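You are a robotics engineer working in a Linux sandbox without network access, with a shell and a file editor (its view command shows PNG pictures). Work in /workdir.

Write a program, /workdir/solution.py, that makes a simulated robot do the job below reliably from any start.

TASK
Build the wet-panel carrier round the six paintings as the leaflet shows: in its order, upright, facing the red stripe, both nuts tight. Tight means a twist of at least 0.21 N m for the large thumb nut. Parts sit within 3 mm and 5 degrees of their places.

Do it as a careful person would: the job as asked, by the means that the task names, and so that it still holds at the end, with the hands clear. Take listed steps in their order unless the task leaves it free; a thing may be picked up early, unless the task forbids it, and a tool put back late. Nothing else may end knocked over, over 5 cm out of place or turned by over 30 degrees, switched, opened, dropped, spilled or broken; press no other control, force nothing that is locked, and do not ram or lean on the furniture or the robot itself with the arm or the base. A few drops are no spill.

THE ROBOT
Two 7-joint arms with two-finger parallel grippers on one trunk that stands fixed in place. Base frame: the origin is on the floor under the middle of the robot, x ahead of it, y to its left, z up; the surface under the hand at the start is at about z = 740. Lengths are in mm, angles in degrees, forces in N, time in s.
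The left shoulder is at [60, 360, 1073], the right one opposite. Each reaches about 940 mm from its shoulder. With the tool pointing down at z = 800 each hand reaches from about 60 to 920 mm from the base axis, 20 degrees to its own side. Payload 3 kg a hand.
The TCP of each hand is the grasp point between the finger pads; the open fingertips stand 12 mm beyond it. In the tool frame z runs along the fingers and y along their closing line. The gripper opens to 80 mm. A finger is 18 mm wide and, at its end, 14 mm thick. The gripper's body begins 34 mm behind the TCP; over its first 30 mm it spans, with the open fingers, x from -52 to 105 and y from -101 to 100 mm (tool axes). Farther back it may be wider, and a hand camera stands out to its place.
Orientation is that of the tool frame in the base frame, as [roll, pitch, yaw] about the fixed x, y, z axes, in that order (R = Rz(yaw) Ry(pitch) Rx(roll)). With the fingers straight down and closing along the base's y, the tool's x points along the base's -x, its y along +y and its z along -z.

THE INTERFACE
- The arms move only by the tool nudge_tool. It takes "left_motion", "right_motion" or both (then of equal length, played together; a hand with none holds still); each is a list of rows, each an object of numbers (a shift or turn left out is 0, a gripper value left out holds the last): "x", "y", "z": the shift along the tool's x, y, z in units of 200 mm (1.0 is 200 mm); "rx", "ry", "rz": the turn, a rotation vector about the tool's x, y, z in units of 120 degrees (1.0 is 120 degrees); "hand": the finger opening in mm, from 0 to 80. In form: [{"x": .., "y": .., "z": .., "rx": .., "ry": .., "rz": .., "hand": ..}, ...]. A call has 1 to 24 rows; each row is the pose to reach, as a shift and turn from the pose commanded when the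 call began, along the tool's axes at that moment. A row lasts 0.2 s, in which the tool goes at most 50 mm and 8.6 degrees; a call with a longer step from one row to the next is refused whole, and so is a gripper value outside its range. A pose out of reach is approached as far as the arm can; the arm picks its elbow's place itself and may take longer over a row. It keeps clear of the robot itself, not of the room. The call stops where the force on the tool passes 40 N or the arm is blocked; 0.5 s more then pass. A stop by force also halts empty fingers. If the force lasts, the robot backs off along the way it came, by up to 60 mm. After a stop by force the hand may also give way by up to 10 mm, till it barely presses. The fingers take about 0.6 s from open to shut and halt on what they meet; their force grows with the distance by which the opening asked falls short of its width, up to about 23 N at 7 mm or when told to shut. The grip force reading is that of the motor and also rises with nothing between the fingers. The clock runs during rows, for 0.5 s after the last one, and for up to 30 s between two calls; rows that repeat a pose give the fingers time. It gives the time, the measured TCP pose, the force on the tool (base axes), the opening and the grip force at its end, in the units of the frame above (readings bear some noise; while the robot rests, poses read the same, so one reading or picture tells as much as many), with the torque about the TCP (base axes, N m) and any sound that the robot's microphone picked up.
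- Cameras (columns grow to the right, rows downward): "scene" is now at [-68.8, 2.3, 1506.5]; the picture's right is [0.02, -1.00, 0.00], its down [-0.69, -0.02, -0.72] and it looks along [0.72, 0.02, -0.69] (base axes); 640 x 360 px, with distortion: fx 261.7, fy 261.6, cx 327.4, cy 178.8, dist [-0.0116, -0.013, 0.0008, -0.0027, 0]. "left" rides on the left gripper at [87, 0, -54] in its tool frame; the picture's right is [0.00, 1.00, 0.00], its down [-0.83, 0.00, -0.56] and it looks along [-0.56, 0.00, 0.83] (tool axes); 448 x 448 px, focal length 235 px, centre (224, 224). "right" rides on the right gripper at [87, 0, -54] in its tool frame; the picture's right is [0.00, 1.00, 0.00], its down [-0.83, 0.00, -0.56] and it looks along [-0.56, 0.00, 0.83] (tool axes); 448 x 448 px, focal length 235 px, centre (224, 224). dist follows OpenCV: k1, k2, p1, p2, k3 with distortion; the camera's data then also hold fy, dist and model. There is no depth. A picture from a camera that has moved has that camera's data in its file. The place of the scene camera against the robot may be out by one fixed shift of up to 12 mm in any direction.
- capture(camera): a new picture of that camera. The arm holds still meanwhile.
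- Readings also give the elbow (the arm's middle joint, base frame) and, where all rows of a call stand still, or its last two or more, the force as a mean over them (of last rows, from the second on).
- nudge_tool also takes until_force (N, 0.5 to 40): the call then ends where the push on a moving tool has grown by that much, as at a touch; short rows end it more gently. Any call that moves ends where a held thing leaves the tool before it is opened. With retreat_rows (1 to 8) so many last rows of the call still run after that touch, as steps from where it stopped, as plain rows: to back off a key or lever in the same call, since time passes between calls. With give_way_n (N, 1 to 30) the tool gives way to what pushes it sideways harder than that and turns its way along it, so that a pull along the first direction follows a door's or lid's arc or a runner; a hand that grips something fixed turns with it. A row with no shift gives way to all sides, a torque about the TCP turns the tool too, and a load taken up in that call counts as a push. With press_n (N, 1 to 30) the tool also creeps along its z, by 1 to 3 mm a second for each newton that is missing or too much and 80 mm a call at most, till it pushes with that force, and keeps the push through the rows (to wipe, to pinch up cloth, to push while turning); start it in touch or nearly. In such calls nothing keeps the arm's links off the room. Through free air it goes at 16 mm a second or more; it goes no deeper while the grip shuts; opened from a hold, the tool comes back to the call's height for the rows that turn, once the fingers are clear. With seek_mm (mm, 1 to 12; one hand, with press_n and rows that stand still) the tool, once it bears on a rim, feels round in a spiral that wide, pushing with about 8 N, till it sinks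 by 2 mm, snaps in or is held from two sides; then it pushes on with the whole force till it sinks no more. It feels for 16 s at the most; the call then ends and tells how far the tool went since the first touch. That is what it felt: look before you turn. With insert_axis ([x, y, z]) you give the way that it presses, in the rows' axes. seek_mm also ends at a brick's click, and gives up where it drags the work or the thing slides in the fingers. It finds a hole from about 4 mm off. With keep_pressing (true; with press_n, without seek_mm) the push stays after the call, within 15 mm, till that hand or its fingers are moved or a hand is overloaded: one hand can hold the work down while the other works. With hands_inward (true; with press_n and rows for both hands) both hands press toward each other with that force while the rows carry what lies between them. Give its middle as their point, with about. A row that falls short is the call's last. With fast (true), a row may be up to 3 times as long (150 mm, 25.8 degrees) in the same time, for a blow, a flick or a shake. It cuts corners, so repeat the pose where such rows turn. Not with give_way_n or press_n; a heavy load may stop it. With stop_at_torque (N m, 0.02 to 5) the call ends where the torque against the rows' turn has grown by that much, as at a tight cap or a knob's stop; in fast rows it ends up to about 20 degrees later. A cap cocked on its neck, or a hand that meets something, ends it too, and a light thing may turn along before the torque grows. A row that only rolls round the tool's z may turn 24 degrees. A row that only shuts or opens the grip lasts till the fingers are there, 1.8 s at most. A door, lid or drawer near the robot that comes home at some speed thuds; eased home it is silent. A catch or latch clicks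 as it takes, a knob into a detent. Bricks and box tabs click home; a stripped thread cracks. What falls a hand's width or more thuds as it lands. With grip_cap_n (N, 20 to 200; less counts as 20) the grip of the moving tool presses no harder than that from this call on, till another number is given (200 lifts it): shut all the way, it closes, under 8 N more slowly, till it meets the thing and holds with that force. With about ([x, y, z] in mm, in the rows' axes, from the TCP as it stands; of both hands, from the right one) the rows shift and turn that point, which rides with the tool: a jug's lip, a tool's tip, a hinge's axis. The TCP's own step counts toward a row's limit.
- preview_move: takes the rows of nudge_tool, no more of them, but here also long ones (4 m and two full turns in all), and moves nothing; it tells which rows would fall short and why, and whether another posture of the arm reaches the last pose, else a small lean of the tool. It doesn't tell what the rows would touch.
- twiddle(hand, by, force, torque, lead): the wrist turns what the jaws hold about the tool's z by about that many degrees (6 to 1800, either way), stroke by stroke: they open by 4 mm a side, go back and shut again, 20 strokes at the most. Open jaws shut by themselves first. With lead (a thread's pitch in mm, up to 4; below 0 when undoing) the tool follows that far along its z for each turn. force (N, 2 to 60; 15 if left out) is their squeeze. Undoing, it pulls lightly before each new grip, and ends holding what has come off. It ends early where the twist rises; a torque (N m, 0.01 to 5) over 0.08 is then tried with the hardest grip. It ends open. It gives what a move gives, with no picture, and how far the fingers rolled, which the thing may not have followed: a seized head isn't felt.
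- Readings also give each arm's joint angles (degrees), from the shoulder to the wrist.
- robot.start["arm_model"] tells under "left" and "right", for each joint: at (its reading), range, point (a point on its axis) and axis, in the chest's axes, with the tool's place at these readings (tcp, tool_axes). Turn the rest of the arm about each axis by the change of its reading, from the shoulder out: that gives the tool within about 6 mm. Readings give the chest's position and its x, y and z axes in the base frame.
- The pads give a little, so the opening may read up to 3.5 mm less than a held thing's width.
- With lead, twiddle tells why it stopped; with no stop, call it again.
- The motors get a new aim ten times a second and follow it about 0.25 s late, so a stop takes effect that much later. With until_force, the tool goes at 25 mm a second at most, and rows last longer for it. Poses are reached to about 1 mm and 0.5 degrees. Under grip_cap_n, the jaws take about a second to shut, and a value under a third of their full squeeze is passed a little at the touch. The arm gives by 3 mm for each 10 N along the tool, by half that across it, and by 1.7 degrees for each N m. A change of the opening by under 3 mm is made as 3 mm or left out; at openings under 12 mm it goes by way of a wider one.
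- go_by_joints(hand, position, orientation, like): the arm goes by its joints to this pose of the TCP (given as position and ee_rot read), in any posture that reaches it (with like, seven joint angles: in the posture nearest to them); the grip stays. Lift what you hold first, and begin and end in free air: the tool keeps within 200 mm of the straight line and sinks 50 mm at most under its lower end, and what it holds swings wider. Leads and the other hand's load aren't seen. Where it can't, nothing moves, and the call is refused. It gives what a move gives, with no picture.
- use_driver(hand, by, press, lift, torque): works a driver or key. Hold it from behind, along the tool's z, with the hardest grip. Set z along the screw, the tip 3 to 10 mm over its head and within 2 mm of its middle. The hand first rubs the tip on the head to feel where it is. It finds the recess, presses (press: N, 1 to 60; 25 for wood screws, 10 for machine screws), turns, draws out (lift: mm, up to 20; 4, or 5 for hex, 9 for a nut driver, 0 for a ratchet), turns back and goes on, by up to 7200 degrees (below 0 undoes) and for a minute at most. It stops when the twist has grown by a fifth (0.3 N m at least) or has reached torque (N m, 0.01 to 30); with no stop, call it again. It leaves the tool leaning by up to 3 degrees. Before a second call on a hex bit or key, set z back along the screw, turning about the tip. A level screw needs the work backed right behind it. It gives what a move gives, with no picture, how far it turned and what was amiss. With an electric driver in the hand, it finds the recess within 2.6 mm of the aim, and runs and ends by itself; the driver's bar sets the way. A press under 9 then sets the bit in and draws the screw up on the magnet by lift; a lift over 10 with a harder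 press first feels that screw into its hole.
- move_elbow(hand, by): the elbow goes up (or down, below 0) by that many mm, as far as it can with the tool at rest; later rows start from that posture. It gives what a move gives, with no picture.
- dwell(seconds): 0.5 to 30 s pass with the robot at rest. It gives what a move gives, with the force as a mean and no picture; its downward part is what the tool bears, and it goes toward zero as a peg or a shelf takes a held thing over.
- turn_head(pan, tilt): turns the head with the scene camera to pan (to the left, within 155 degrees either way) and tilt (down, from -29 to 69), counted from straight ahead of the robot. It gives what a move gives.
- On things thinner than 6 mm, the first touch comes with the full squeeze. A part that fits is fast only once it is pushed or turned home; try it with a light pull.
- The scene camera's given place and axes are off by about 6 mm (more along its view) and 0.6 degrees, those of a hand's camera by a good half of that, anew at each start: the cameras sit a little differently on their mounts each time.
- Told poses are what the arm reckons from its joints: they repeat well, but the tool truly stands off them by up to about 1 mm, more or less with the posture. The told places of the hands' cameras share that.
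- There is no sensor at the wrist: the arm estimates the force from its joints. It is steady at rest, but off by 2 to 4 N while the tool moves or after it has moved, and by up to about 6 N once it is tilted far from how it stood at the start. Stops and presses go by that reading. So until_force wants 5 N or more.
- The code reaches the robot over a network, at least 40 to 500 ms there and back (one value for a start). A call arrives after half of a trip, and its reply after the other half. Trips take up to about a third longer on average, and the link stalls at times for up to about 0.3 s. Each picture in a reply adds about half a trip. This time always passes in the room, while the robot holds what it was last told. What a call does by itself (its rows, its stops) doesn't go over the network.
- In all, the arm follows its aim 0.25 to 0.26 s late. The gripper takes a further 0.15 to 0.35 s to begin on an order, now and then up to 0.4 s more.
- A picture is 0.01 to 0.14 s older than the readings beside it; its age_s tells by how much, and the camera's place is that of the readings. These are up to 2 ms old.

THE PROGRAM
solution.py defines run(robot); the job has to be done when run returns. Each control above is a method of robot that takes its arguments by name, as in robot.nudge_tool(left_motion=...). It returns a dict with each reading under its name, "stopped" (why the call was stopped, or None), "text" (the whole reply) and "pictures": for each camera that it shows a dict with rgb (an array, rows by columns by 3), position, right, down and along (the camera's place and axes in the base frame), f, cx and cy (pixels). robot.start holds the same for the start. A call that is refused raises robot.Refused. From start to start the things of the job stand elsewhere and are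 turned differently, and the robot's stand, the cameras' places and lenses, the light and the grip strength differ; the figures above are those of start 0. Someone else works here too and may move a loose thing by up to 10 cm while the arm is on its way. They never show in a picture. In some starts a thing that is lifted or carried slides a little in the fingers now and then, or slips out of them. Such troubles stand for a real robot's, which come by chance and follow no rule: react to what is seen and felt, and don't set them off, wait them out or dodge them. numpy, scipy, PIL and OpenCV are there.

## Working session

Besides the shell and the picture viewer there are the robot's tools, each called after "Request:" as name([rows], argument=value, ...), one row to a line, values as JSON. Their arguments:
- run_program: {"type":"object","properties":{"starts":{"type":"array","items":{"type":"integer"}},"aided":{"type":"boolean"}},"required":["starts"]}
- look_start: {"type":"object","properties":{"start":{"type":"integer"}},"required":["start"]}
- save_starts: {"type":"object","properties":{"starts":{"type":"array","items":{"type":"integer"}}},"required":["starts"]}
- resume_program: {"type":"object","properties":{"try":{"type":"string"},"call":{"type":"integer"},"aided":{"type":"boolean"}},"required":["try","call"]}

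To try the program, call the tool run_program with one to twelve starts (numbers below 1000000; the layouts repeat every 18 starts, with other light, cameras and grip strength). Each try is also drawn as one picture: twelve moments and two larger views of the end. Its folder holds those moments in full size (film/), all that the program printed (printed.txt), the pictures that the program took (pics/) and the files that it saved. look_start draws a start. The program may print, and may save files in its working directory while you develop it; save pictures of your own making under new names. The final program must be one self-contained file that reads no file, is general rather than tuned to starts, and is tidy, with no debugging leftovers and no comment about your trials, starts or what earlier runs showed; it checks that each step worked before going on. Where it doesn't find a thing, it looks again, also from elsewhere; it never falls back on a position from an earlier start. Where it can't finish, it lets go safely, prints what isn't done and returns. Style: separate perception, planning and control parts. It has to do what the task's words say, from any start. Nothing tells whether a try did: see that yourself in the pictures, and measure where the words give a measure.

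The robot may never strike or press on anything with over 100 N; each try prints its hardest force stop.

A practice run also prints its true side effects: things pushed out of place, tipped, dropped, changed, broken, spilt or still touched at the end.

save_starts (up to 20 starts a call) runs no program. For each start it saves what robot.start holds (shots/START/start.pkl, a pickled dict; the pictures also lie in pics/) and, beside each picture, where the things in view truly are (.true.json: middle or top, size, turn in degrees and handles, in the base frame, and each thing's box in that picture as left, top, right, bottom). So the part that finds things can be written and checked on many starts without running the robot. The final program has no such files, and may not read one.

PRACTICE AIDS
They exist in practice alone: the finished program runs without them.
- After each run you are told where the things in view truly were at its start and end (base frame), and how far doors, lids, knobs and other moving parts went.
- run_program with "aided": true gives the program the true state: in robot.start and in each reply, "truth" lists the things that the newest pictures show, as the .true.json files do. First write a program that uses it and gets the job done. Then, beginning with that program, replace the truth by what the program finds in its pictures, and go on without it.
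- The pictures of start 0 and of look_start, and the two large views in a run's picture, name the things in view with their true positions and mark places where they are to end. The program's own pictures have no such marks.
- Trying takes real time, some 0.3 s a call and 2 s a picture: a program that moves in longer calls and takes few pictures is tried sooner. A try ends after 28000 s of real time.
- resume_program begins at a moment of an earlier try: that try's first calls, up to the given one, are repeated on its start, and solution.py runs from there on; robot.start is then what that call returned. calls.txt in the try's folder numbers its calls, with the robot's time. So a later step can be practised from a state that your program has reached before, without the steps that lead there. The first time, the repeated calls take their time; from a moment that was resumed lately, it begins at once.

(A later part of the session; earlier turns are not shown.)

```bash
cd /workdir; cat src/e_planning.py
```

```text
# =====================================================================================
# Planning: grips, places and the site to build on
# =====================================================================================

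Grip = namedtuple("Grip", "cost end pose")
Choice = namedtuple("Choice", "cost hand part grip seat")
Chore = namedtuple("Chore", "part goal")
Stroke = namedtuple("Stroke", "hand grip side shift poses")

# For each kind: the opening to come with, the width between the pads, the opening to let go with, the
# lift that frees it, and the heights above its seat at which it goes in and at which it may be let go.
Handling = namedtuple("Handling", "opening width release lift entry drop")
HANDLING = {
    "wall": Handling(44, 16, 30, 18, 14, 0),
    "guard": Handling(16, 4, 12, 22, 120, 35),
    "painting": Handling(24, 4, 12, 22, 120, 35),
    "bar": Handling(70, 48, 62, 12, 54, 0),
    "handle": Handling(34, 12.4, 26, 12, 42, 0),
    "nut": Handling(44, 27, 38, 12, 25, 7),
    "floor": Handling(36, 6, 30, 0, 0, 0),
}
SMALL = ("nut", "handle", "bar")

# The leaflet's steps: the name of the part, and its places on the floor, each with the poses that fill it.
LEAFLET = [("wall", [[frame(side * WALL_X, 0, FLOOR_TOP, 90 + 90 * side)] for side in (-1, 1)]),
           ("guard", [[frame(0, y, FLOOR_TOP, turn) for turn in (0, 180)] for y in GROOVE_Y[[0, -1]]])]
LEAFLET += [(colour + " painting", [[frame(0, y, FLOOR_TOP)]])
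            for colour, y in zip(("purple", "blue", "green", "yellow", "orange", "red"), GROOVE_Y[1:])]
LEAFLET += [("bar", [[frame(0, 0, BAR_SEAT, turn) for turn in (0, 180)]]),
            ("handle", [[frame(0, 0, HANDLE_SEAT, turn) for turn in (0, 180)]]),
            ("nut", [[frame(side * ROD_X, 0, NUT_SEAT, turn) for turn in range(0, 360, 45)] for side in (-1, 1)])]


def grip_list(ends, *ways):
    """Grips from each end of a part. A way is a cost, a shift along the part, a height and a lean."""
    return sorted((Grip(cost, end, frame(yaw=end) @ tool_pose(shift, 0, height, 0, lean))
                   for end in ends for cost, shift, height, lean in ways), key=lambda grip: grip.cost)


GRIPS = {
    "wall": grip_list((90, -90), (0, -36, 88, 0), (1, -50, 88, 0), (2, 36, 88, 0), (3, -27, 107, 0), (4, -45, 100, 15)),
    "guard": grip_list((0, 180), (0, 0, 22, -20), (1.5, 76, 33, -55), (2, 78, 35, -48), (3, 79, 38, -38)),
    "painting": grip_list((0, 180), (0, 0, 80, 0), (1, -20, 80, 0)),
    "bar": grip_list((0, 180), (0, -30, 13.5, 0), (0.5, -52, 13.5, 0), (0.5, -5, 13.5, 0), (1.5, 25, 13.5, 0),
                     (2, 52, 13.5, 0), (2, -48, 15.5, 15), (3, 45, 16.5, -30)),
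    "handle": grip_list((0, 180), (0, -15, 46, 0), (0.5, 0, 46, 0), (1, -22, 46, 0), (1.5, 22, 46, 0), (2, -22, 46, 15)),
    "nut": grip_list(range(0, 360, 15), (0, 0, 14, 0), (2, -1, 16, 14), (2, 1, 16, -14), (4, 2, 17, -28)),
    "floor": grip_list(range(0, 360, 30), (0, 0, 143, 0), (1, 0, 143, -18), (2, 0, 143, -35), (2, 0, 150, 0)),
}
# Half the angle of one turn of a nut, and how far behind a drawn rod the floor's point of turning lies.
SWING = 44.0
TRAIL = 245.0


def middle_grip(grip):
    """The grip on a guard's middle that faces the same way as another grip."""
    return next(middle for middle in GRIPS["guard"] if middle.end == grip.end)


def empty_room(hand, parts):
    return Room(hand, parts, PARK, {name: 80.0 for name in HANDS})


def strain(room, poses, opening, enough=12.0):
    """The cost of coming near the limits of reach and room at these poses; infinite beyond them."""
    reach = min(reach_left(room.hand, pose) for pose in poses)
    if reach < 4:
        return np.inf
    spare = min(room.spare(pose, opening, loaded=False) for pose in poses)
    return np.inf if spare < 2 else (max(24 - reach, 0) / 10) ** 2 + (max(enough - spare, 0) / 5) ** 2


def backed(tool):
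    """The pose from which a hand looks before it takes a thing, and to which it draws back afterwards."""
    return raised(tool @ frame(z=-25), 35)


def taking_poses(pose, grip, kind):
    tool = pose @ grip.pose
    return [tool, tool @ frame(z=-25), raised(tool @ frame(z=-25), 17), raised(tool, HANDLING[kind].lift + 15)]


def seating_strain(room, kind, grip, floor, seat):
    """The cost of bringing a part to its seat with a grip."""
    handling = HANDLING[kind]
    if floor is None:
        return strain(room, taking_poses(seat, grip, kind), handling.release)
    tool = floor @ seat @ (middle_grip(grip) if kind == "guard" else grip).pose
    return strain(room, [raised(tool, height) for height in (handling.drop, handling.entry)], handling.release, 4.0)


def choose(parts, part, seats, floor=None, moved=None):
    """The best hand, grip and seat for a part. The seats count from the floor's pose, or else lie on the table.

    moved is a holder that goes along with the part.
    """
    best = Choice(np.inf, None, part, None, None)
    for hand in HANDS:
        room = empty_room(hand, [thing for thing in parts if not thing.rides_on(moved or part)])
        bias = np.linalg.norm(part.world()[:3, 3] - shoulder(hand)) / 2000
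        for grip in GRIPS[part.kind]:
            if grip.cost + bias >= best.cost:
                break
            cost = grip.cost + bias + strain(room, taking_poses(part.world(), grip, part.kind), HANDLING[part.kind].opening)
            for seat in seats:
                total = cost + seating_strain(room, part.kind, grip, floor, seat) if cost < best.cost else np.inf
                if total < best.cost:
                    best = Choice(total, hand, part, grip, seat)
    return best


def of_kind(parts, *kinds):
    return [part for part in parts if part.kind in kinds]


def floor_of(parts):
    return of_kind(parts, "floor")[0]


def open_steps(parts):
    """The leaflet's steps that are still to do: the parts that are left for each, and its empty places."""
    floor = floor_of(parts)
    for name, places in LEAFLET:
        named = [part for part in parts if part.name == name]
        empty = [seats for seats in places
                 if not any(part.parent is floor and np.linalg.norm((part.pose - seats[0])[:2, 3]) < 8 for part in named)]
        if empty:
            yield [part for part in named if part.parent is not floor], empty


def pairing(parts, left, places):
    """The cheapest way to share out the places of a step among the parts that are left for it."""
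    floor = floor_of(parts).pose
    ways = [[choose(parts, part, seats, floor) for part, seats in zip(order, places)] for order in itertools.permutations(left)]
    return min(ways, key=lambda choices: sum(min(choice.cost, 1000) for choice in choices))


def next_choice(parts, left, places):
    return min(pairing(parts, left, places), key=lambda choice: choice.cost)


def turning_choice(parts, side):
    """The cost, the hand and the yaw on the floor about which it can turn a nut to and fro."""
    floor, answers = floor_of(parts).pose, []
    for hand, yaw in itertools.product(HANDS, (0, 180)):
        poses = [floor @ tool_pose(side * ROD_X, 0, NUT_SEAT + 20, yaw + turn) for turn in (-SWING, 0, SWING)]
        answers.append((strain(empty_room(hand, of_kind(parts, "leaflet")), poses, 38)
                        - min(reach_left(hand, pose) for pose in poses) / 2000, hand, yaw))
    return min(answers)


def rehearse(parts):
    """Puts the walls and panels among these parts in their places. Returns the cost, and the hand's boxes at the grips."""
    total, boxes = sum(turning_choice(parts, side)[0] for side in (-1, 1)), []
    while total < np.inf:
        left, places = next(open_steps(parts), ([], []))
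        if not left or left[0].kind in SMALL:
            break
        choice = next_choice(parts, left, places)
        total += choice.cost
        if choice.hand:
            taking = choice.part.world() @ choice.grip.pose
            boxes += [(taking, PALM_BOXES), (taking, finger_boxes(HANDLING[choice.part.kind].opening))]
            choice.part.parent, choice.part.pose = floor_of(parts), choice.seat
    return total, boxes


def loose(parts):
    """The small parts that lie on the table."""
    return [part for part in of_kind(parts, *SMALL) if part.parent is None]


def footprints(parts, base, poses):
    """The boxes of a thing on the table and of all that it bears, at each of the poses."""
    return [(pose @ inverse(base.pose) @ part.world(), part.shape.hull) for pose in poses for part in parts if part.rides_on(base)]


def lies_in(area, part, pose):
    """Whether a part keeps to the area, save for a rim so narrow that it would stand firm at a table's edge."""
    corners = apply(pose, box_corners(np.array(part.shape.bounds)) * 0.8)[:, :2]
    return bool((corners >= area[0]).all() and (corners <= area[1]).all())


def perch(parts, area, choice):
    """A free place on the table where a guard can stand while the fingers slide from its corner to its middle, or None."""
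    guard, room = choice.part, empty_room(choice.hand, [part for part in parts if part is not choice.part])
    start, corner, middle = guard.world(), choice.grip.pose, middle_grip(choice.grip).pose
    grid = itertools.product(np.arange(area[0][0], area[1][0], 15), np.arange(area[0][1], area[1][1], 30), range(-90, 91, 15))
    spots = sorted((np.hypot(x - start[0, 3], y - start[1, 3]) / 200 + abs(turn) / 60, x, y, turn) for x, y, turn in grid)
    best = (np.inf, None)
    for cost, x, y, turn in spots:
        spot = frame(x, y, TABLE, yaw_of(start) + turn)
        if cost > best[0]:
            break
        if lies_in(area, guard, spot) and Solids([(spot, guard.shape.hull)]).gap_to(room.things) > 20:
            poses = [spot @ corner, blend(choice.hand, spot @ corner, spot @ middle, 0.5), spot @ middle]
            cost += strain(room, poses + [raised(pose, 40) for pose in poses[::2]], HANDLING["guard"].opening, 20.0)
            best = min(best, (cost, spot), key=lambda answer: answer[0])
    return best[1]


def rack_goal(parts, rack):
    """Where a rack has to be drawn to, across its paintings' faces, for all of them to be in reach; None if they are."""
    def reach(pose):
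        return min((max(min(reach_left(hand, tool) for tool in taking_poses(pose @ part.pose, grip, "painting"))
                        for hand in HANDS for grip in GRIPS["painting"])
                    for part in of_kind(parts, "painting") if part.parent is rack), default=np.inf)

    poses = [rack.pose @ frame(y=shift) for shift in sorted(range(-150, 151, 5), key=abs)]
    return None if reach(rack.pose) > 8 else next((pose for pose in poses if reach(pose) > 24), None)


def rods_of(floor):
    return apply(floor, [(-ROD_X, 0, 0), (ROD_X, 0, 0)])


def site_miss(floor, site):
    return np.linalg.norm(rods_of(floor) - rods_of(site), axis=1)


def drawn(floor, side, shift):
    """The floor's poses while one of its rods is drawn by a shift; it follows like a trailer."""
    rod, tail = apply(floor, [(side * ROD_X, 0, 0), (side * (ROD_X - TRAIL), 0, 0)])
    count, poses = int(np.linalg.norm(shift) / 12) + 1, []
    for _ in range(count):
        rod = rod + shift / count
        ahead = unit(rod - tail)
        tail = rod - TRAIL * ahead
        poses.append(frame(*(rod - ROD_X * ahead), np.degrees(np.arctan2(side * ahead[1], side * ahead[0]))))
    return poses


def next_stroke(parts, floor, site):
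    """The pull at a rod that takes the floor from this pose nearest to its site; None if no rod can be held."""
    options = []
    for side, miss in zip((-1, 1), rods_of(site) - rods_of(floor)):
        shift = miss * min(1, 55 / max(abs(miss @ floor[:3, 1]), 1), 130 / max(np.linalg.norm(miss), 1))
        poses = drawn(floor, side, shift)
        options.append((np.linalg.norm(site_miss(poses[-1], site)), side, shift, poses))
    others = [part for part in parts if not part.rides_on(floor_of(parts))]
    for left, side, shift, poses in sorted(options, key=lambda option: option[0]):
        if left > np.linalg.norm(site_miss(floor, site)) - 3:
            break
        best = (np.inf, None, None)
        for hand in HANDS:
            room = empty_room(hand, others)
            for grip in GRIPS["floor"]:
                tool = floor @ frame(side * ROD_X) @ grip.pose
                cost = grip.cost + np.linalg.norm(tool[:3, 3] - shoulder(hand)) / 2000 + abs(wrap(grip.end - 90 - 90 * side)) / 400
                if cost < best[0]:
                    cost += strain(room, [tool, backed(tool), frame(*shift) @ tool], HANDLING["floor"].opening)
                    best = min(best, (cost, hand, frame(side * ROD_X) @ grip.pose), key=lambda answer: answer[0])
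        if best[1]:
            return Stroke(best[1], best[2], side, shift, poses)
    return None


def floor_way(parts, site, fixed):
    """The number of strokes and the floor's poses on its way to a site, clear of the fixed solids; None if there is none."""
    floor = floor_of(parts)
    poses, wanted = [floor.pose], min(Solids(footprints(parts, floor, [floor.pose])).gap_to(fixed) - 2, 12)
    for count in range(9):
        if site_miss(poses[-1], site).max() < 7:
            return count, poses[1:] + [site] * (count > 0)
        stroke = next_stroke(parts, poses[-1], site)
        if stroke is None or Solids(footprints(parts, floor, stroke.poses)).gap_to(fixed) < wanted:
            break
        poses += stroke.poses
    return None


def likely_sites(parts, area, fixed):
    """Poses of the floor at which both hands reach all over it, with a rough cost; the cheapest first."""
    floor, small = floor_of(parts), [Solids.of_parts([part]) for part in loose(parts)]
    sites = [(0.0, floor.pose)]
    for dx, dy, turn in itertools.product(range(-220, 101, 20), range(-200, 201, 25), (0, -12, 12, -25, 25, -40, 40)):
        site = frame(dx, dy) @ floor.pose @ frame(yaw=turn)
        reach = min(max(reach_left(hand, site @ tool_pose(0, y, 230, yaw)) for yaw in (0, 180)) for hand in HANDS for y in (-45, 45))
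        if reach > 4 and lies_in(area, floor, site) and site_miss(floor.pose, site).max() > 15:
            solids = Solids(footprints(parts, floor, [site]))
            if solids.gap_to(fixed) > 14:
                sites.append((2 + site_miss(floor.pose, site).sum() / 80 + 3 * (max(24 - reach, 0) / 10) ** 2
                              + sum(3 * (solids.gap_to(part) < 12) for part in small), site))
    return sorted(sites, key=lambda entry: entry[0])


def later_cost(built, part):
    """The cost of taking a small part to the place that falls to it, once the parts that come before it are in theirs."""
    there = list(built)
    for left, places in open_steps(built):
        if part in left:
            return next(choice.cost for choice in pairing(there, left, places) if choice.part is part)
        for thing, seats in zip(left, places):
            there[there.index(thing)] = Part(thing.kind, seats[0], floor_of(built))


def free_spot(now, built, index, area, keep_out):
    """A pose on the table to which a small part can be put now, and from where it can be taken later."""
    part, twin = now[index], built[index]
    others = Solids.of_parts([thing for thing in now if thing is not part])
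    grid = itertools.product(np.arange(area[0][0], area[1][0], 14), np.arange(area[0][1], area[1][1], 25))
    spots = [frame(x, y, TABLE, yaw) for x, y in grid for yaw in ([0] if part.kind == "nut" else (90, 60, 120, 0))]
    best, tried = (np.inf, None), []
    for spot in sorted(spots, key=lambda spot: np.linalg.norm(spot[:3, 3] - part.pose[:3, 3])):
        solids = Solids([(spot, part.shape.hull)])
        gap = min(solids.gap_to(keep_out), solids.gap_to(others)) if lies_in(area, part, spot) else 0
        if gap < 16:
            continue
        twin.pose = spot
        cost = later_cost(built, twin) + max(30 - gap, 0) / 10
        if cost < best[0]:
            cost += choose(now, part, [spot, spot @ frame(yaw=180)]).cost - first_cost(now, part)
        best = min(best, (cost, spot), key=lambda answer: answer[0])
        tried.append(cost)
        if best[0] < 1.2 + len(tried) / 25:
            break
    twin.pose = part.pose
    return best[1]


def first_cost(parts, part):
    """The cost of taking a part from where it is."""
    return choose(parts, part, [part.world()]).cost


def clearing(parts, area, goals, sweep):
    """What it costs to build with the floor and the racks at their goals, and the small parts to put aside first."""
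    now, swept = copy.deepcopy(parts), Solids(sweep)
    in_way = [part for part in loose(now) if Solids.of_parts([part]).gap_to(swept) < 10]
    for absent in (in_way, loose(now)):
        built = copy.deepcopy(now)
        for part, goal in goals:
            built[parts.index(part)].pose = goal
        cost, boxes = rehearse([twin for part, twin in zip(now, built) if part not in absent])
        if cost < np.inf:
            break
    else:
        return np.inf, []
    hands, chores = Solids(boxes), []
    keep_out = Solids(sweep + boxes + footprints(built, floor_of(built), [floor_of(built).pose]))
    for _ in range(6):
        costs = {index: later_cost(built, built[index]) for index, part in enumerate(now) if part in loose(now)}
        troubled = [index for index in costs if costs[index] > 6 or now[index] in in_way
                    or Solids.of_parts([now[index]]).gap_to(hands) < 2]
        if not troubled:
            return cost + sum(costs.values()) + 3 * len(chores), chores
        movable = (index for index in troubled if first_cost(now, now[index]) < np.inf)
        index, spot = next(((index, spot) for index in movable for spot in [free_spot(now, built, index, area, keep_out)]
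                            if spot is not None), (None, None))
        if spot is None:
            break
        now[index].pose = built[index].pose = spot
        in_way = [part for part in in_way if part is not now[index]]
        chores.append(Chore(parts[index], spot))
    return np.inf, []


def feasible(parts):
    """Whether all the open steps can be done with things as they stand."""
    built = copy.deepcopy(parts)
    return rehearse(built)[0] < np.inf and all(later_cost(built, part) < np.inf for part in loose(built))


def preparation(parts, area):
    """The chores that bring everything within reach: small parts aside, the floor to its site, the racks nearer.

    None if no way is found.
    """
    floor = floor_of(parts)
    pulls = [Chore(rack, goal) for rack in of_kind(parts, "rack") for goal in [rack_goal(parts, rack)] if goal is not None]
    rack_sweep = [box for rack, goal in pulls for box in footprints(parts, rack, [rack.pose, goal])]
    fixed = Solids(rack_sweep + [(part.world(), part.shape.hull) for part in parts
                                 if not part.rides_on(floor) and part.kind not in SMALL])
    best, rehearsed = (np.inf, None), 0
    for rough, site in likely_sites(parts, area, fixed):
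        if rough > best[0] or rehearsed >= (8 if best[1] else 40):
            break
        found = floor_way(parts, site, fixed)
        if found is None:
            continue
        count, poses = found
        drags = [Chore(floor, site)] * (count > 0) + pulls
        cost, chores = clearing(parts, area, drags, rack_sweep + footprints(parts, floor, poses))
        DEBUG.append(("site", rough, site, count, cost, len(chores)))  #dbg
        best = min(best, (cost + 1.5 * count, chores + drags if cost < np.inf else None), key=lambda answer: answer[0])
        rehearsed += 1
    return best[1]
```

```bash
cd /workdir; cat src/g_bench.py; cat dev/x.py dev/y.py dev/nofasten.py dev/cont.py
```

```text
# =====================================================================================
# Perception: keeping track while the hands work
# =====================================================================================

# A way in which a held part may have slid: how far down, how far round that to search, and how much better it has to
# fit to be believed. A panel is seen edge-on, so that its slides are easily mistaken.
Slide = namedtuple("Slide", "sunk spans doubt", defaults=(0, (0,) * 6, 0.0))
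STILL, SHIFTED, TURNING = Slide(), Slide(0, (12, 0, 0, 0, 0, 0), 0.03), (9, 0, 9, 0, 12, 0)
SLIDES = {None: [STILL, *(Slide(sunk, doubt=0.04) for sunk in range(3, 22, 3)), Slide(0, TURNING, 0.12), Slide(10, TURNING, 0.12)],
          "guard": [STILL, Slide(0, TURNING, 0.35)],
          "painting": [STILL, *(Slide(sunk, doubt=0.15) for sunk in range(4, 29, 3)), Slide(0, TURNING, 0.25), Slide(12, TURNING, 0.25)]}
SLIDES["bar"] = SLIDES[None] + [SHIFTED]
SLIDES["handle"] = SLIDES["bar"] + [Slide(0, (2, 0, 0, 20, 0, 0), 0.08)]


class Bench:
    """What is known of the things on the table, and the looks that keep it true."""

    # Poses of the left hand to look over the table from: x, y, z, yaw and lean. The right hand's mirror them.
    TOURS = (((470, 480, 1080, 0, -15), (700, 540, 1080, -60, -15), (720, 270, 1080, -80, -15),
              (470, 140, 1080, -20, -15), (640, 140, 1080, 70, -15), (600, 230, 1110, -15, 15)),
             ((560, 600, 1060, -45, -10), (760, 420, 1060, -130, -15), (560, 300, 1060, 0, -25),
              (660, 150, 1060, -40, -12), (480, 200, 1060, -75, -15), (620, 330, 1060, 90, -15)))
    # How far the six values of a pose may be off: for a part in its holder, in the fingers, and on the floor.
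    PLAY = {"wall": (0.3, 0.5, 0, 0, 0, 0.3), "guard": (3, 0.4, 0, 1.5, 0, 0.4), "painting": (3, 0.4, 0, 1.5, 0, 0.4)}
    HELD = {"wall": (2, 0.4, 2, 0.7, 2, 0.6), "guard": (0.15, 0.3, 0.2, 0.5, 0.2, 0.5), "painting": (1.2, 0.2, 1, 0.5, 0.8, 0.5),
            "bar": (1, 0.3, 1, 0.5, 1, 0.3), "handle": (1, 0.3, 1, 0.5, 1, 0.3), "nut": (0.3, 0.1, 0.5, 0.1, 1, 0)}
    SEATED_WALL = (0.4, 0.3, 0.1, 0.1, 0.3, 0.1)

    def __init__(self, arms):
        self.arms, self.parts, self.area = arms, [], None
        self.doubted = set()

    @property
    def floor(self):
        return floor_of(self.parts)

    def room(self, hand, *without):
        return Room(hand, [part for part in self.parts if part not in without], self.arms.tools, self.arms.gaps)

    def park(self, hand):
        if np.abs(self.arms.tools[hand] - PARK[hand]).max() > 3:
            self.arms.travel(self.room(hand), PARK[hand])

    def tour(self, poses):
        views = []
        for hand in HANDS:
            self.park(other(hand))
            for x, y, z, yaw, lean in poses:
                self.arms.travel(self.room(hand), tool_pose(x, y * SIDE[hand], z, yaw * SIDE[hand], lean), 80)
                views.append(self.arms.picture(hand))
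        return views

    def survey(self):
        """Looks over the whole table, and once more from elsewhere if something isn't found."""
        views = []
        for poses in self.TOURS:
            views += self.tour(poses)
            if self.parts:
                missing = [part.name for part in follow_up(views, self.parts)]
            else:
                parts, missing = first_scene(views)
                if not missing:
                    self.parts, self.area = parts, table_area(views, parts)
            note("survey", missing, self)  #dbg
            if not missing:
                return
        raise Missing("can't make out the " + ", ".join(missing))

    def sight(self, hand, part, shift=6.0, turn=3.0):
        """Fits a part from just above it. Trouble if it isn't where it was; less will do once a survey has borne it out."""
        views, base = [self.arms.picture(hand)], part.base
        before = base.pose, part.pose
        if part.kind in LONG:
            search_along(views, self.parts, part)
        else:
            search(views, self.parts, base, sliding(base, shift, turn), (1, 1, 1, 1, 1, 0.6))
        freedoms = {base: sliding(base)}
        if part is not base:
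            search(views, self.parts, part, np.multiply(self.PLAY[part.kind], (2, 0, 0, 2.7, 0, 0)), (0.7, 1, 1, 0.4, 1, 1))
            freedoms[part] = self.PLAY[part.kind]
        refine(views, self.parts, freedoms)
        note("sight", part, before, views, self)  #dbg
        if support(views, self.parts, part)[0] < (0.35 if part in self.doubted else 0.53 if part is base else 0.6):
            base.pose, part.pose = before
            self.doubted.add(part)
            raise Missing(f"the {part.name} isn't where it was")
        self.doubted.discard(part)
        return views

    def check_along(self, hand, part):
        """Trouble if a long part between the fingers has been moved along its length, which they can't feel."""
        pose = part.pose
        search_along([self.arms.picture(hand)], self.parts, part)
        shift, part.pose = np.linalg.norm((part.pose - pose)[:2, 3]), pose
        note("along", part, shift)  #dbg
        if shift > 7:
            raise Trouble(f"the {part.name} has been moved")

    def check_loose(self, views):
        """Trouble if a small part that the views should show well has gone."""
        for part in loose(self.parts):
            pose = part.pose
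            if support(views, self.parts, part)[1] > 10:
                search(views, self.parts, part, sliding(part, 5, 2), (1, 1, 1, 1, 1, 1))
                share, part.pose = support(views, self.parts, part)[0], pose
                note("loose", part, share)  #dbg
                if share < 0.2:
                    raise Missing(f"the {part.name} has been moved")

    def fit_held(self, hand, part, gripped, slides=None):
        """Fits a part in the fingers, where it was gripped or has slid to since. Returns the views."""
        views, answers = [self.arms.picture(hand)], []
        down, usual = -self.arms.tools[hand][2, :3], support(views, self.parts, part)[1]
        for sunk, spans, doubt in slides or SLIDES.get(part.kind, SLIDES[None]):
            part.pose = frame(*sunk * down) @ gripped
            for _ in range(2 * any(spans)):
                search(views, self.parts, part, spans, (1.5 if spans[2] else 0.4, 1, 1.5, 1, 0.8, 1))
            start = part.pose
            refine(views, self.parts, {part: self.HELD[part.kind]}, tolerances=(2.5, 1.5, 1.0))
            share, amount = support(views, self.parts, part)
            answers.append((share * amount / max(amount, 0.8 * usual, 1) - doubt, start, part.pose))
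        share, part.pose, _ = max(answers, key=lambda answer: answer[0])
        note("held", part, gripped, answers, self)  #dbg
        if share < 0.2:
            raise Trouble(f"the {part.name} doesn't show in the fingers")
        return views

    def fit_over(self, views, part, base):
        """Fits a held part together with the thing that it is to go on, so that the camera's errors cancel."""
        freedoms = {part: self.HELD[part.kind], base: sliding(base, 1.5, 0.7), views[0]: VIEW_SLACK}
        freedoms.update({wall: self.SEATED_WALL for wall in of_kind(self.parts, "wall") if wall.parent is base})
        before = part.pose, base.pose  #dbg
        refine(views, self.parts, freedoms, tolerances=(2.5, 1.5, 1.0, 0.7))
        note("over", part, base, before, views, self)  #dbg

    def check_floor(self, views, shift=5.0, turn=2.0):
        """Finds the floor in a hand's views. Trouble if it isn't near where it was."""
        floor, pose = self.floor, self.floor.pose
        search(views, self.parts, floor, sliding(floor, shift, turn), (0.8, 0.8, 1, 1, 1, 0.4))
        refine(views, self.parts, {floor: sliding(floor, 2, 1)})
        share = joint_support(views, self.parts, moving_parts(self.parts, [floor]))
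        note("floor", floor, pose, share)  #dbg
        if share < 0.35:
            floor.pose = pose
            raise Missing("the floor isn't where it was")

    def seat_miss(self, hand, part, seat):
        """How far above its seat a part stands that has been let go, in mm at its higher end; infinite if not there."""
        views = [self.arms.picture(hand)]
        self.check_floor(views, 2.5, 1.0)
        answers = []
        for height in (0, 10, 30):
            part.pose = raised(seat, height)
            if height:
                search(views, self.parts, part, (1.2, 0, 10, 0, 4, 0), (0.6, 1, 1, 1, 1, 1))
            refine(views, self.parts, {part: (0.5, 0.4, 1.5, 0.3, 0.8, 0.3 * (part.kind != "nut"))}, tolerances=(1.5, 1.0))
            answers.append((support(views, self.parts, part)[0] - 0.1 * (height > 0), part.pose))
        share, pose = max(answers, key=lambda answer: answer[0])
        note("seat", part, seat, answers)  #dbg
        part.pose = seat
        ends = apply(pose, box_corners(np.array(part.shape.bounds) * [1, 1, 0]))
        return ends[:, 2].max() - seat[2, 3] if share > 0.3 else np.inf

    def fit_nut(self, hand, nut):
        """Finds the floor again, which turning drags a little, and how high a nut stands on its rod."""
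        views = [self.arms.picture(hand)]
        self.check_floor(views)
        search(views, self.parts, nut, (0, 0, 4, 0, 0, 0), (1, 1, 0.4, 1, 1, 1))
        refine(views, self.parts, {nut: (0, 0, 2, 0, 0, 0), self.floor: sliding(self.floor, 1, 0.5)})
        note("nutfit", nut, views, self)  #dbg
        if support(views, self.parts, nut)[0] < 0.3:
            raise Trouble("a nut isn't on its rod")

    def mouth(self, seat):
        """A panel's pose with its lower edge in the mouths of its grooves, as the two walls really stand."""
        walls = [wall for wall in of_kind(self.parts, "wall") if wall.parent is self.floor]
        ends = [apply(wall.pose, (8 - GROOVE_DEPTH, seat[1, 3] * np.sign(wall.pose[0, 0]), WALL_HEIGHT)) for wall in walls]
        line = (ends[1] - ends[0]) * np.sign((ends[1] - ends[0])[0] * seat[0, 0])
        return self.floor.pose @ frame(*np.mean(ends, 0), np.degrees(np.arctan2(line[1], line[0])))
# ---- development harness (never part of the final file)
import pickle, time
np.set_printoptions(precision=2, suppress=True, linewidth=200)
SHOTS = []
def log(*a):
    open('log.txt', 'a').write(' '.join(map(str, a)) + '\n')
def desc(T):
    e = Rotation.from_matrix(T[:3, :3]).as_euler('xyz', degrees=True)
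    return '(%.2f %.2f %.2f | yaw %.2f p %.2f r %.2f)' % (*T[:3, 3], e[2], e[1], e[0])
class Spy:
    def __init__(s, robot): s.r = robot; s.start = robot.start; 'arm_model' in s.start or s.start.update(arm_model=pickle.load(open('/workdir/shots/3/start.pkl', 'rb'))['arm_model']); s.Refused = robot.Refused; s.n = 0; s.last = robot.start
    def __getattr__(s, name):
        f = getattr(s.r, name)
        def call(**kw):
            s.n += 1
            try: rep = f(**kw)
            except s.Refused as e: log('  #%d REFUSED' % s.n, name, e); raise
            if name == 'capture':
                rep['readings'] = {k: v for k, v in s.last.items() if k not in ('pictures', 'truth', 'text', 'arm_model')}
                SHOTS.append((str(s.n), kw['camera'], rep)); log('  #%d capture %s shot %d' % (s.n, kw['camera'], len(SHOTS) - 1))
            elif name != 'preview_move':
                s.last = rep
                if name != 'dwell':
                    h = kw.get('hand') or ('left' if 'left_motion' in kw else 'right')
                    log('  #%d %s %s' % (s.n, name[:5], h[0]), len(kw.get(h + '_motion', [])), {k: (np.round(v) if k == 'like' else v) for k, v in kw.items() if 'motion' not in k and k not in ('hand', 'position', 'orientation')} or '', rep[h + '_position'], rep[h + '_ee_rot'], 'F', rep[h + '_contact_force'], 'M', rep[h + '_moment'], 'gap', rep[h + '_finger_gap'], 'q', np.round(rep[h + '_joint angles']).astype(int), 't', rep['t'], rep['stopped'] or '')
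                    extra = [l for l in rep['text'].split('\n') if not l.startswith(('t:', 'left_', 'right_', 'chest', 'head', 'left j', 'right j', 'truth', 'stops so far'))]
                    if extra: log('     ', ' | '.join(extra)[:500])
            return rep
        return call
def save_shots(): pickle.dump(SHOTS, open('shots.pkl', 'wb'))
def truth_scene(start):
    import sys; sys.path.insert(0, '/workdir/dev')
    from truth import things
    T = things(start % 18)
    kinds = {'carrier floor': 'floor', 'grooved end wall': 'wall', 'plywood guard': 'guard', 'landscape painting': 'painting', 'clamping bar': 'bar', 'carrying handle': 'handle', 'large thumb nut': 'nut'}
    out = []
    for t in T:
        if t['name'] not in kinds: continue
        k = kinds[t['name']]
        z = t['foot_top_z'][0] + (TENON if k == 'wall' else 0)
        p = Part(k, frame(t['centre'][0], t['centre'][1], z, t['yaw'])); out.append(p)
        if k == 'wall': out.append(Part('stand', frame(t['centre'][0], t['centre'][1], TABLE, t['yaw'])))
        if k == 'guard': out.append(Part('rack', p.pose @ frame(0, -SLOT_Y[0], -SLOT_FLOOR)))
    return out
def survey(a, start):
    sc = truth_scene(start); V = []
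    for h in HANDS: a.move(h, raised(a.tools[h], 1080 - a.tools[h][2, 3]), PARK[h])
    for h in HANDS:
        s = SIDE[h]
        for x, y, z, yaw, pitch in ((480, 520, 1100, -10, -10), (600, 330, 1080, -70, -10), (620, 130, 1100, -30, -20), (600, 130, 1080, 60, -10)):
            a.move(h, tool_pose(x, y * s + 50, z, yaw * s, pitch)); V.append(a.picture(h))
        a.move(h, PARK[h])
    fr = {p: (3, 3, 0, 0, 0, 2) for p in sc}; fr.update({a.cameras[h]: (3, 3, 3, .4, .4, .4) for h in HANDS})
    refine(V, sc, fr, tolerances=(4, 3, 2, 1))
    fr.update({v: VIEW_SLACK for v in V}); refine(V, sc, fr, tolerances=(1, .7))
    for h in HANDS: log(h, to_twist(a.cameras[h].pose))
    return sc
def dump(a, sc, name):
    idx = {p: i for i, p in enumerate(sc)}
    pickle.dump(dict(parts=[(p.kind, p.pose, idx.get(p.parent, p.parent) if p.parent is not None else None, p.name) for p in sc], cams={k: c.pose for k, c in a.cameras.items()}), open(name + '.pkl', 'wb'))
    log('=== dump', name, 'at call', a.robot.n)
def load(a, path):
    d = pickle.load(open(path, 'rb')); sc = [Part(k, p, par, n) for k, p, par, n in d['parts']]
    for p in sc:
        if isinstance(p.parent, int): p.parent = sc[p.parent]
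    for k, p in d['cams'].items(): a.cameras[k].pose = p
    return sc
def run_test(robot):
    try: test(Spy(robot))
    finally: save_shots()
def kind(sc, k, key=lambda p: -p.pose[1, 3]): return sorted([p for p in sc if p.kind == k], key=key)
# ---- notes for the whole job
job_run = run
HELDS = []
def true_of(part, tools=None):
    T = SHOTS[-1][2].get('truth') if SHOTS else None
    if not T: return ''
    W = part.world(tools); lo, hi = part.shape.bounds; c = apply(W, (lo + hi) / 2)
    word = {'nut': 'nut', 'rack': 'slotted', 'stand': 'mortised'}.get(part.kind, part.kind)
    C = [t for t in T if word in t['name']]
    if not C: return 'T none'
    t = min(C, key=lambda t: np.linalg.norm(np.array(t['centre']) - c))
    return 'T d%s yaw %.1f tilt %s' % (np.round(np.array(t['centre']) - c, 1), wrap(t['yaw'] - yaw_of(W), 180), t['tilt'])
def note(tag, *a):
    r = lambda x, n=2: np.round(x, n)
    if tag == 'survey':
        log('N survey', a[0], ' '.join('%s %s' % (d[0], r(max([x[0] for x in d[1]], default=0))) if d[0] not in ('colours', 'details', 'follow', 'site') else str([r(x) if not isinstance(x, str) else x for x in d[1:]]) if d[0] in ('details', 'follow') else '' for d in DEBUG)); DEBUG.clear()
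        log('N   ', [(p.name, *r([*p.pose[:2, 3], yaw_of(p.pose)], 0).astype(int).tolist()) for p in a[1].parts if p.parent is None], [to_twist(c.pose) for c in a[1].arms.cameras.values()])
    elif tag == 'sight':
        p, before, V, b = a; log('N sight', p.name, 'base', r(p.base.shift_since(before[0])[[0, 1, 5]], 1), 'own', r(p.shift_since(before[1]), 1) if p is not p.base else '', r(support(V, b.parts, p)), true_of(p))
    elif tag == 'loose':
        if a[1] < .45: log('N loose', a[0].name, r(a[1]))
    elif tag == 'held':
        p, g, ans, b = a; k = int(np.argmax([x[0] for x in ans])); keep = p.pose; p.pose = ans[k][2]
        HELDS.append((len(SHOTS) - 1, p.kind, g, [(q.kind, q.pose, b.parts.index(q.parent) if isinstance(q.parent, Part) else q.parent, q.name) for q in b.parts], {n: c.pose for n, c in b.arms.cameras.items()})); pickle.dump(HELDS, open('helds.pkl', 'wb'))
        log('N held' if k or ans[0][0] < .5 else 'N hold', p.name, 'k', k, r([ans[0][0], ans[k][0]]), r(to_twist(p.pose @ inverse(g))[[0, 2, 4]], 1), true_of(p, b.arms.tools)); p.pose = keep
    elif tag == 'over':
        p, base, before, V, b = a; log('N over', p.name, r(p.shift_since(before[0]), 1), r(support(V, b.parts, p)[0]), 'base', r(base.shift_since(before[1])[[0, 1, 5]], 1), true_of(p, b.arms.tools))
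    elif tag == 'floor':
        f, pose, sh = a; d = f.shift_since(pose)[[0, 1, 5]]
        if sh < .55 or np.abs(d).max() > 1.5: log('N floor', r(d, 1), r(sh), true_of(f))
    elif tag == 'seat':
        log('N seat', a[0].name, [(float(r(s)), r(to_twist(inverse(a[1]) @ P)[[2, 4]], 1).tolist()) for s, P in a[2]])
    elif tag == 'confirm':
        log('N confirm', a[0].name, r(a[1], 1), true_of(a[0]))
    elif tag == 'plan':
        log('N plan', None if a[0] is None else [(c.part.name, r([*(c.goal - c.part.pose)[:2, 3], wrap(yaw_of(c.goal) - yaw_of(c.part.pose))], 0).astype(int).tolist()) for c in a[0]]); DEBUG.clear()
    elif tag == 'choice':
        c, j = a; log('N == choice', c.part.name, c.hand, r(c.cost, 1), c.grip and (c.grip.end, c.grip.cost), 'call', j.arms.robot.n); dump(j.arms, j.parts, 'c%d' % j.arms.robot.n); pickle.dump(j.bench.area, open('area.pkl', 'wb'))
    elif tag == 'level':
        log('N level', a[0].name, r(a[1], 1))
    elif tag == 'nutfit':
        n, V, b = a; log('N nutfit', r(n.pose[2, 3], 1), r(support(V, b.parts, n)), true_of(n))
    elif tag == 'stroke':
        log('N stroke', a[0], a[1][2])
    elif tag == 'trouble':
        import traceback; log('N !!!! trouble', a[0], [f.name for f in traceback.extract_tb(a[0].__traceback__)][1:])
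    else: log('N', tag, *[x.name if isinstance(x, Part) else r(x, 1) if isinstance(x, (float, np.ndarray)) else x for x in a])
def run(robot):
    try: job_run(Spy(robot))
    finally: save_shots()
def _nf(self): self.tight = {1, 2}
Job.fasten = _nf
Job.ATTEMPTS = 12
# continue the job from a dumped state: STATE is set by the file that follows
def resumed(robot, path, area=None):
    job = Job(robot); job.bench.parts = load(job.arms, path); job.prepared = True
    import os
    f = os.path.dirname(path) + '/area.pkl'
    job.bench.area = pickle.load(open(f, 'rb')) if os.path.exists(f) else np.array(area, float)
    for rack in of_kind(job.parts, 'rack'): job.homes[rack] = rack.pose
    return job
def run(robot): run_test(robot)
```

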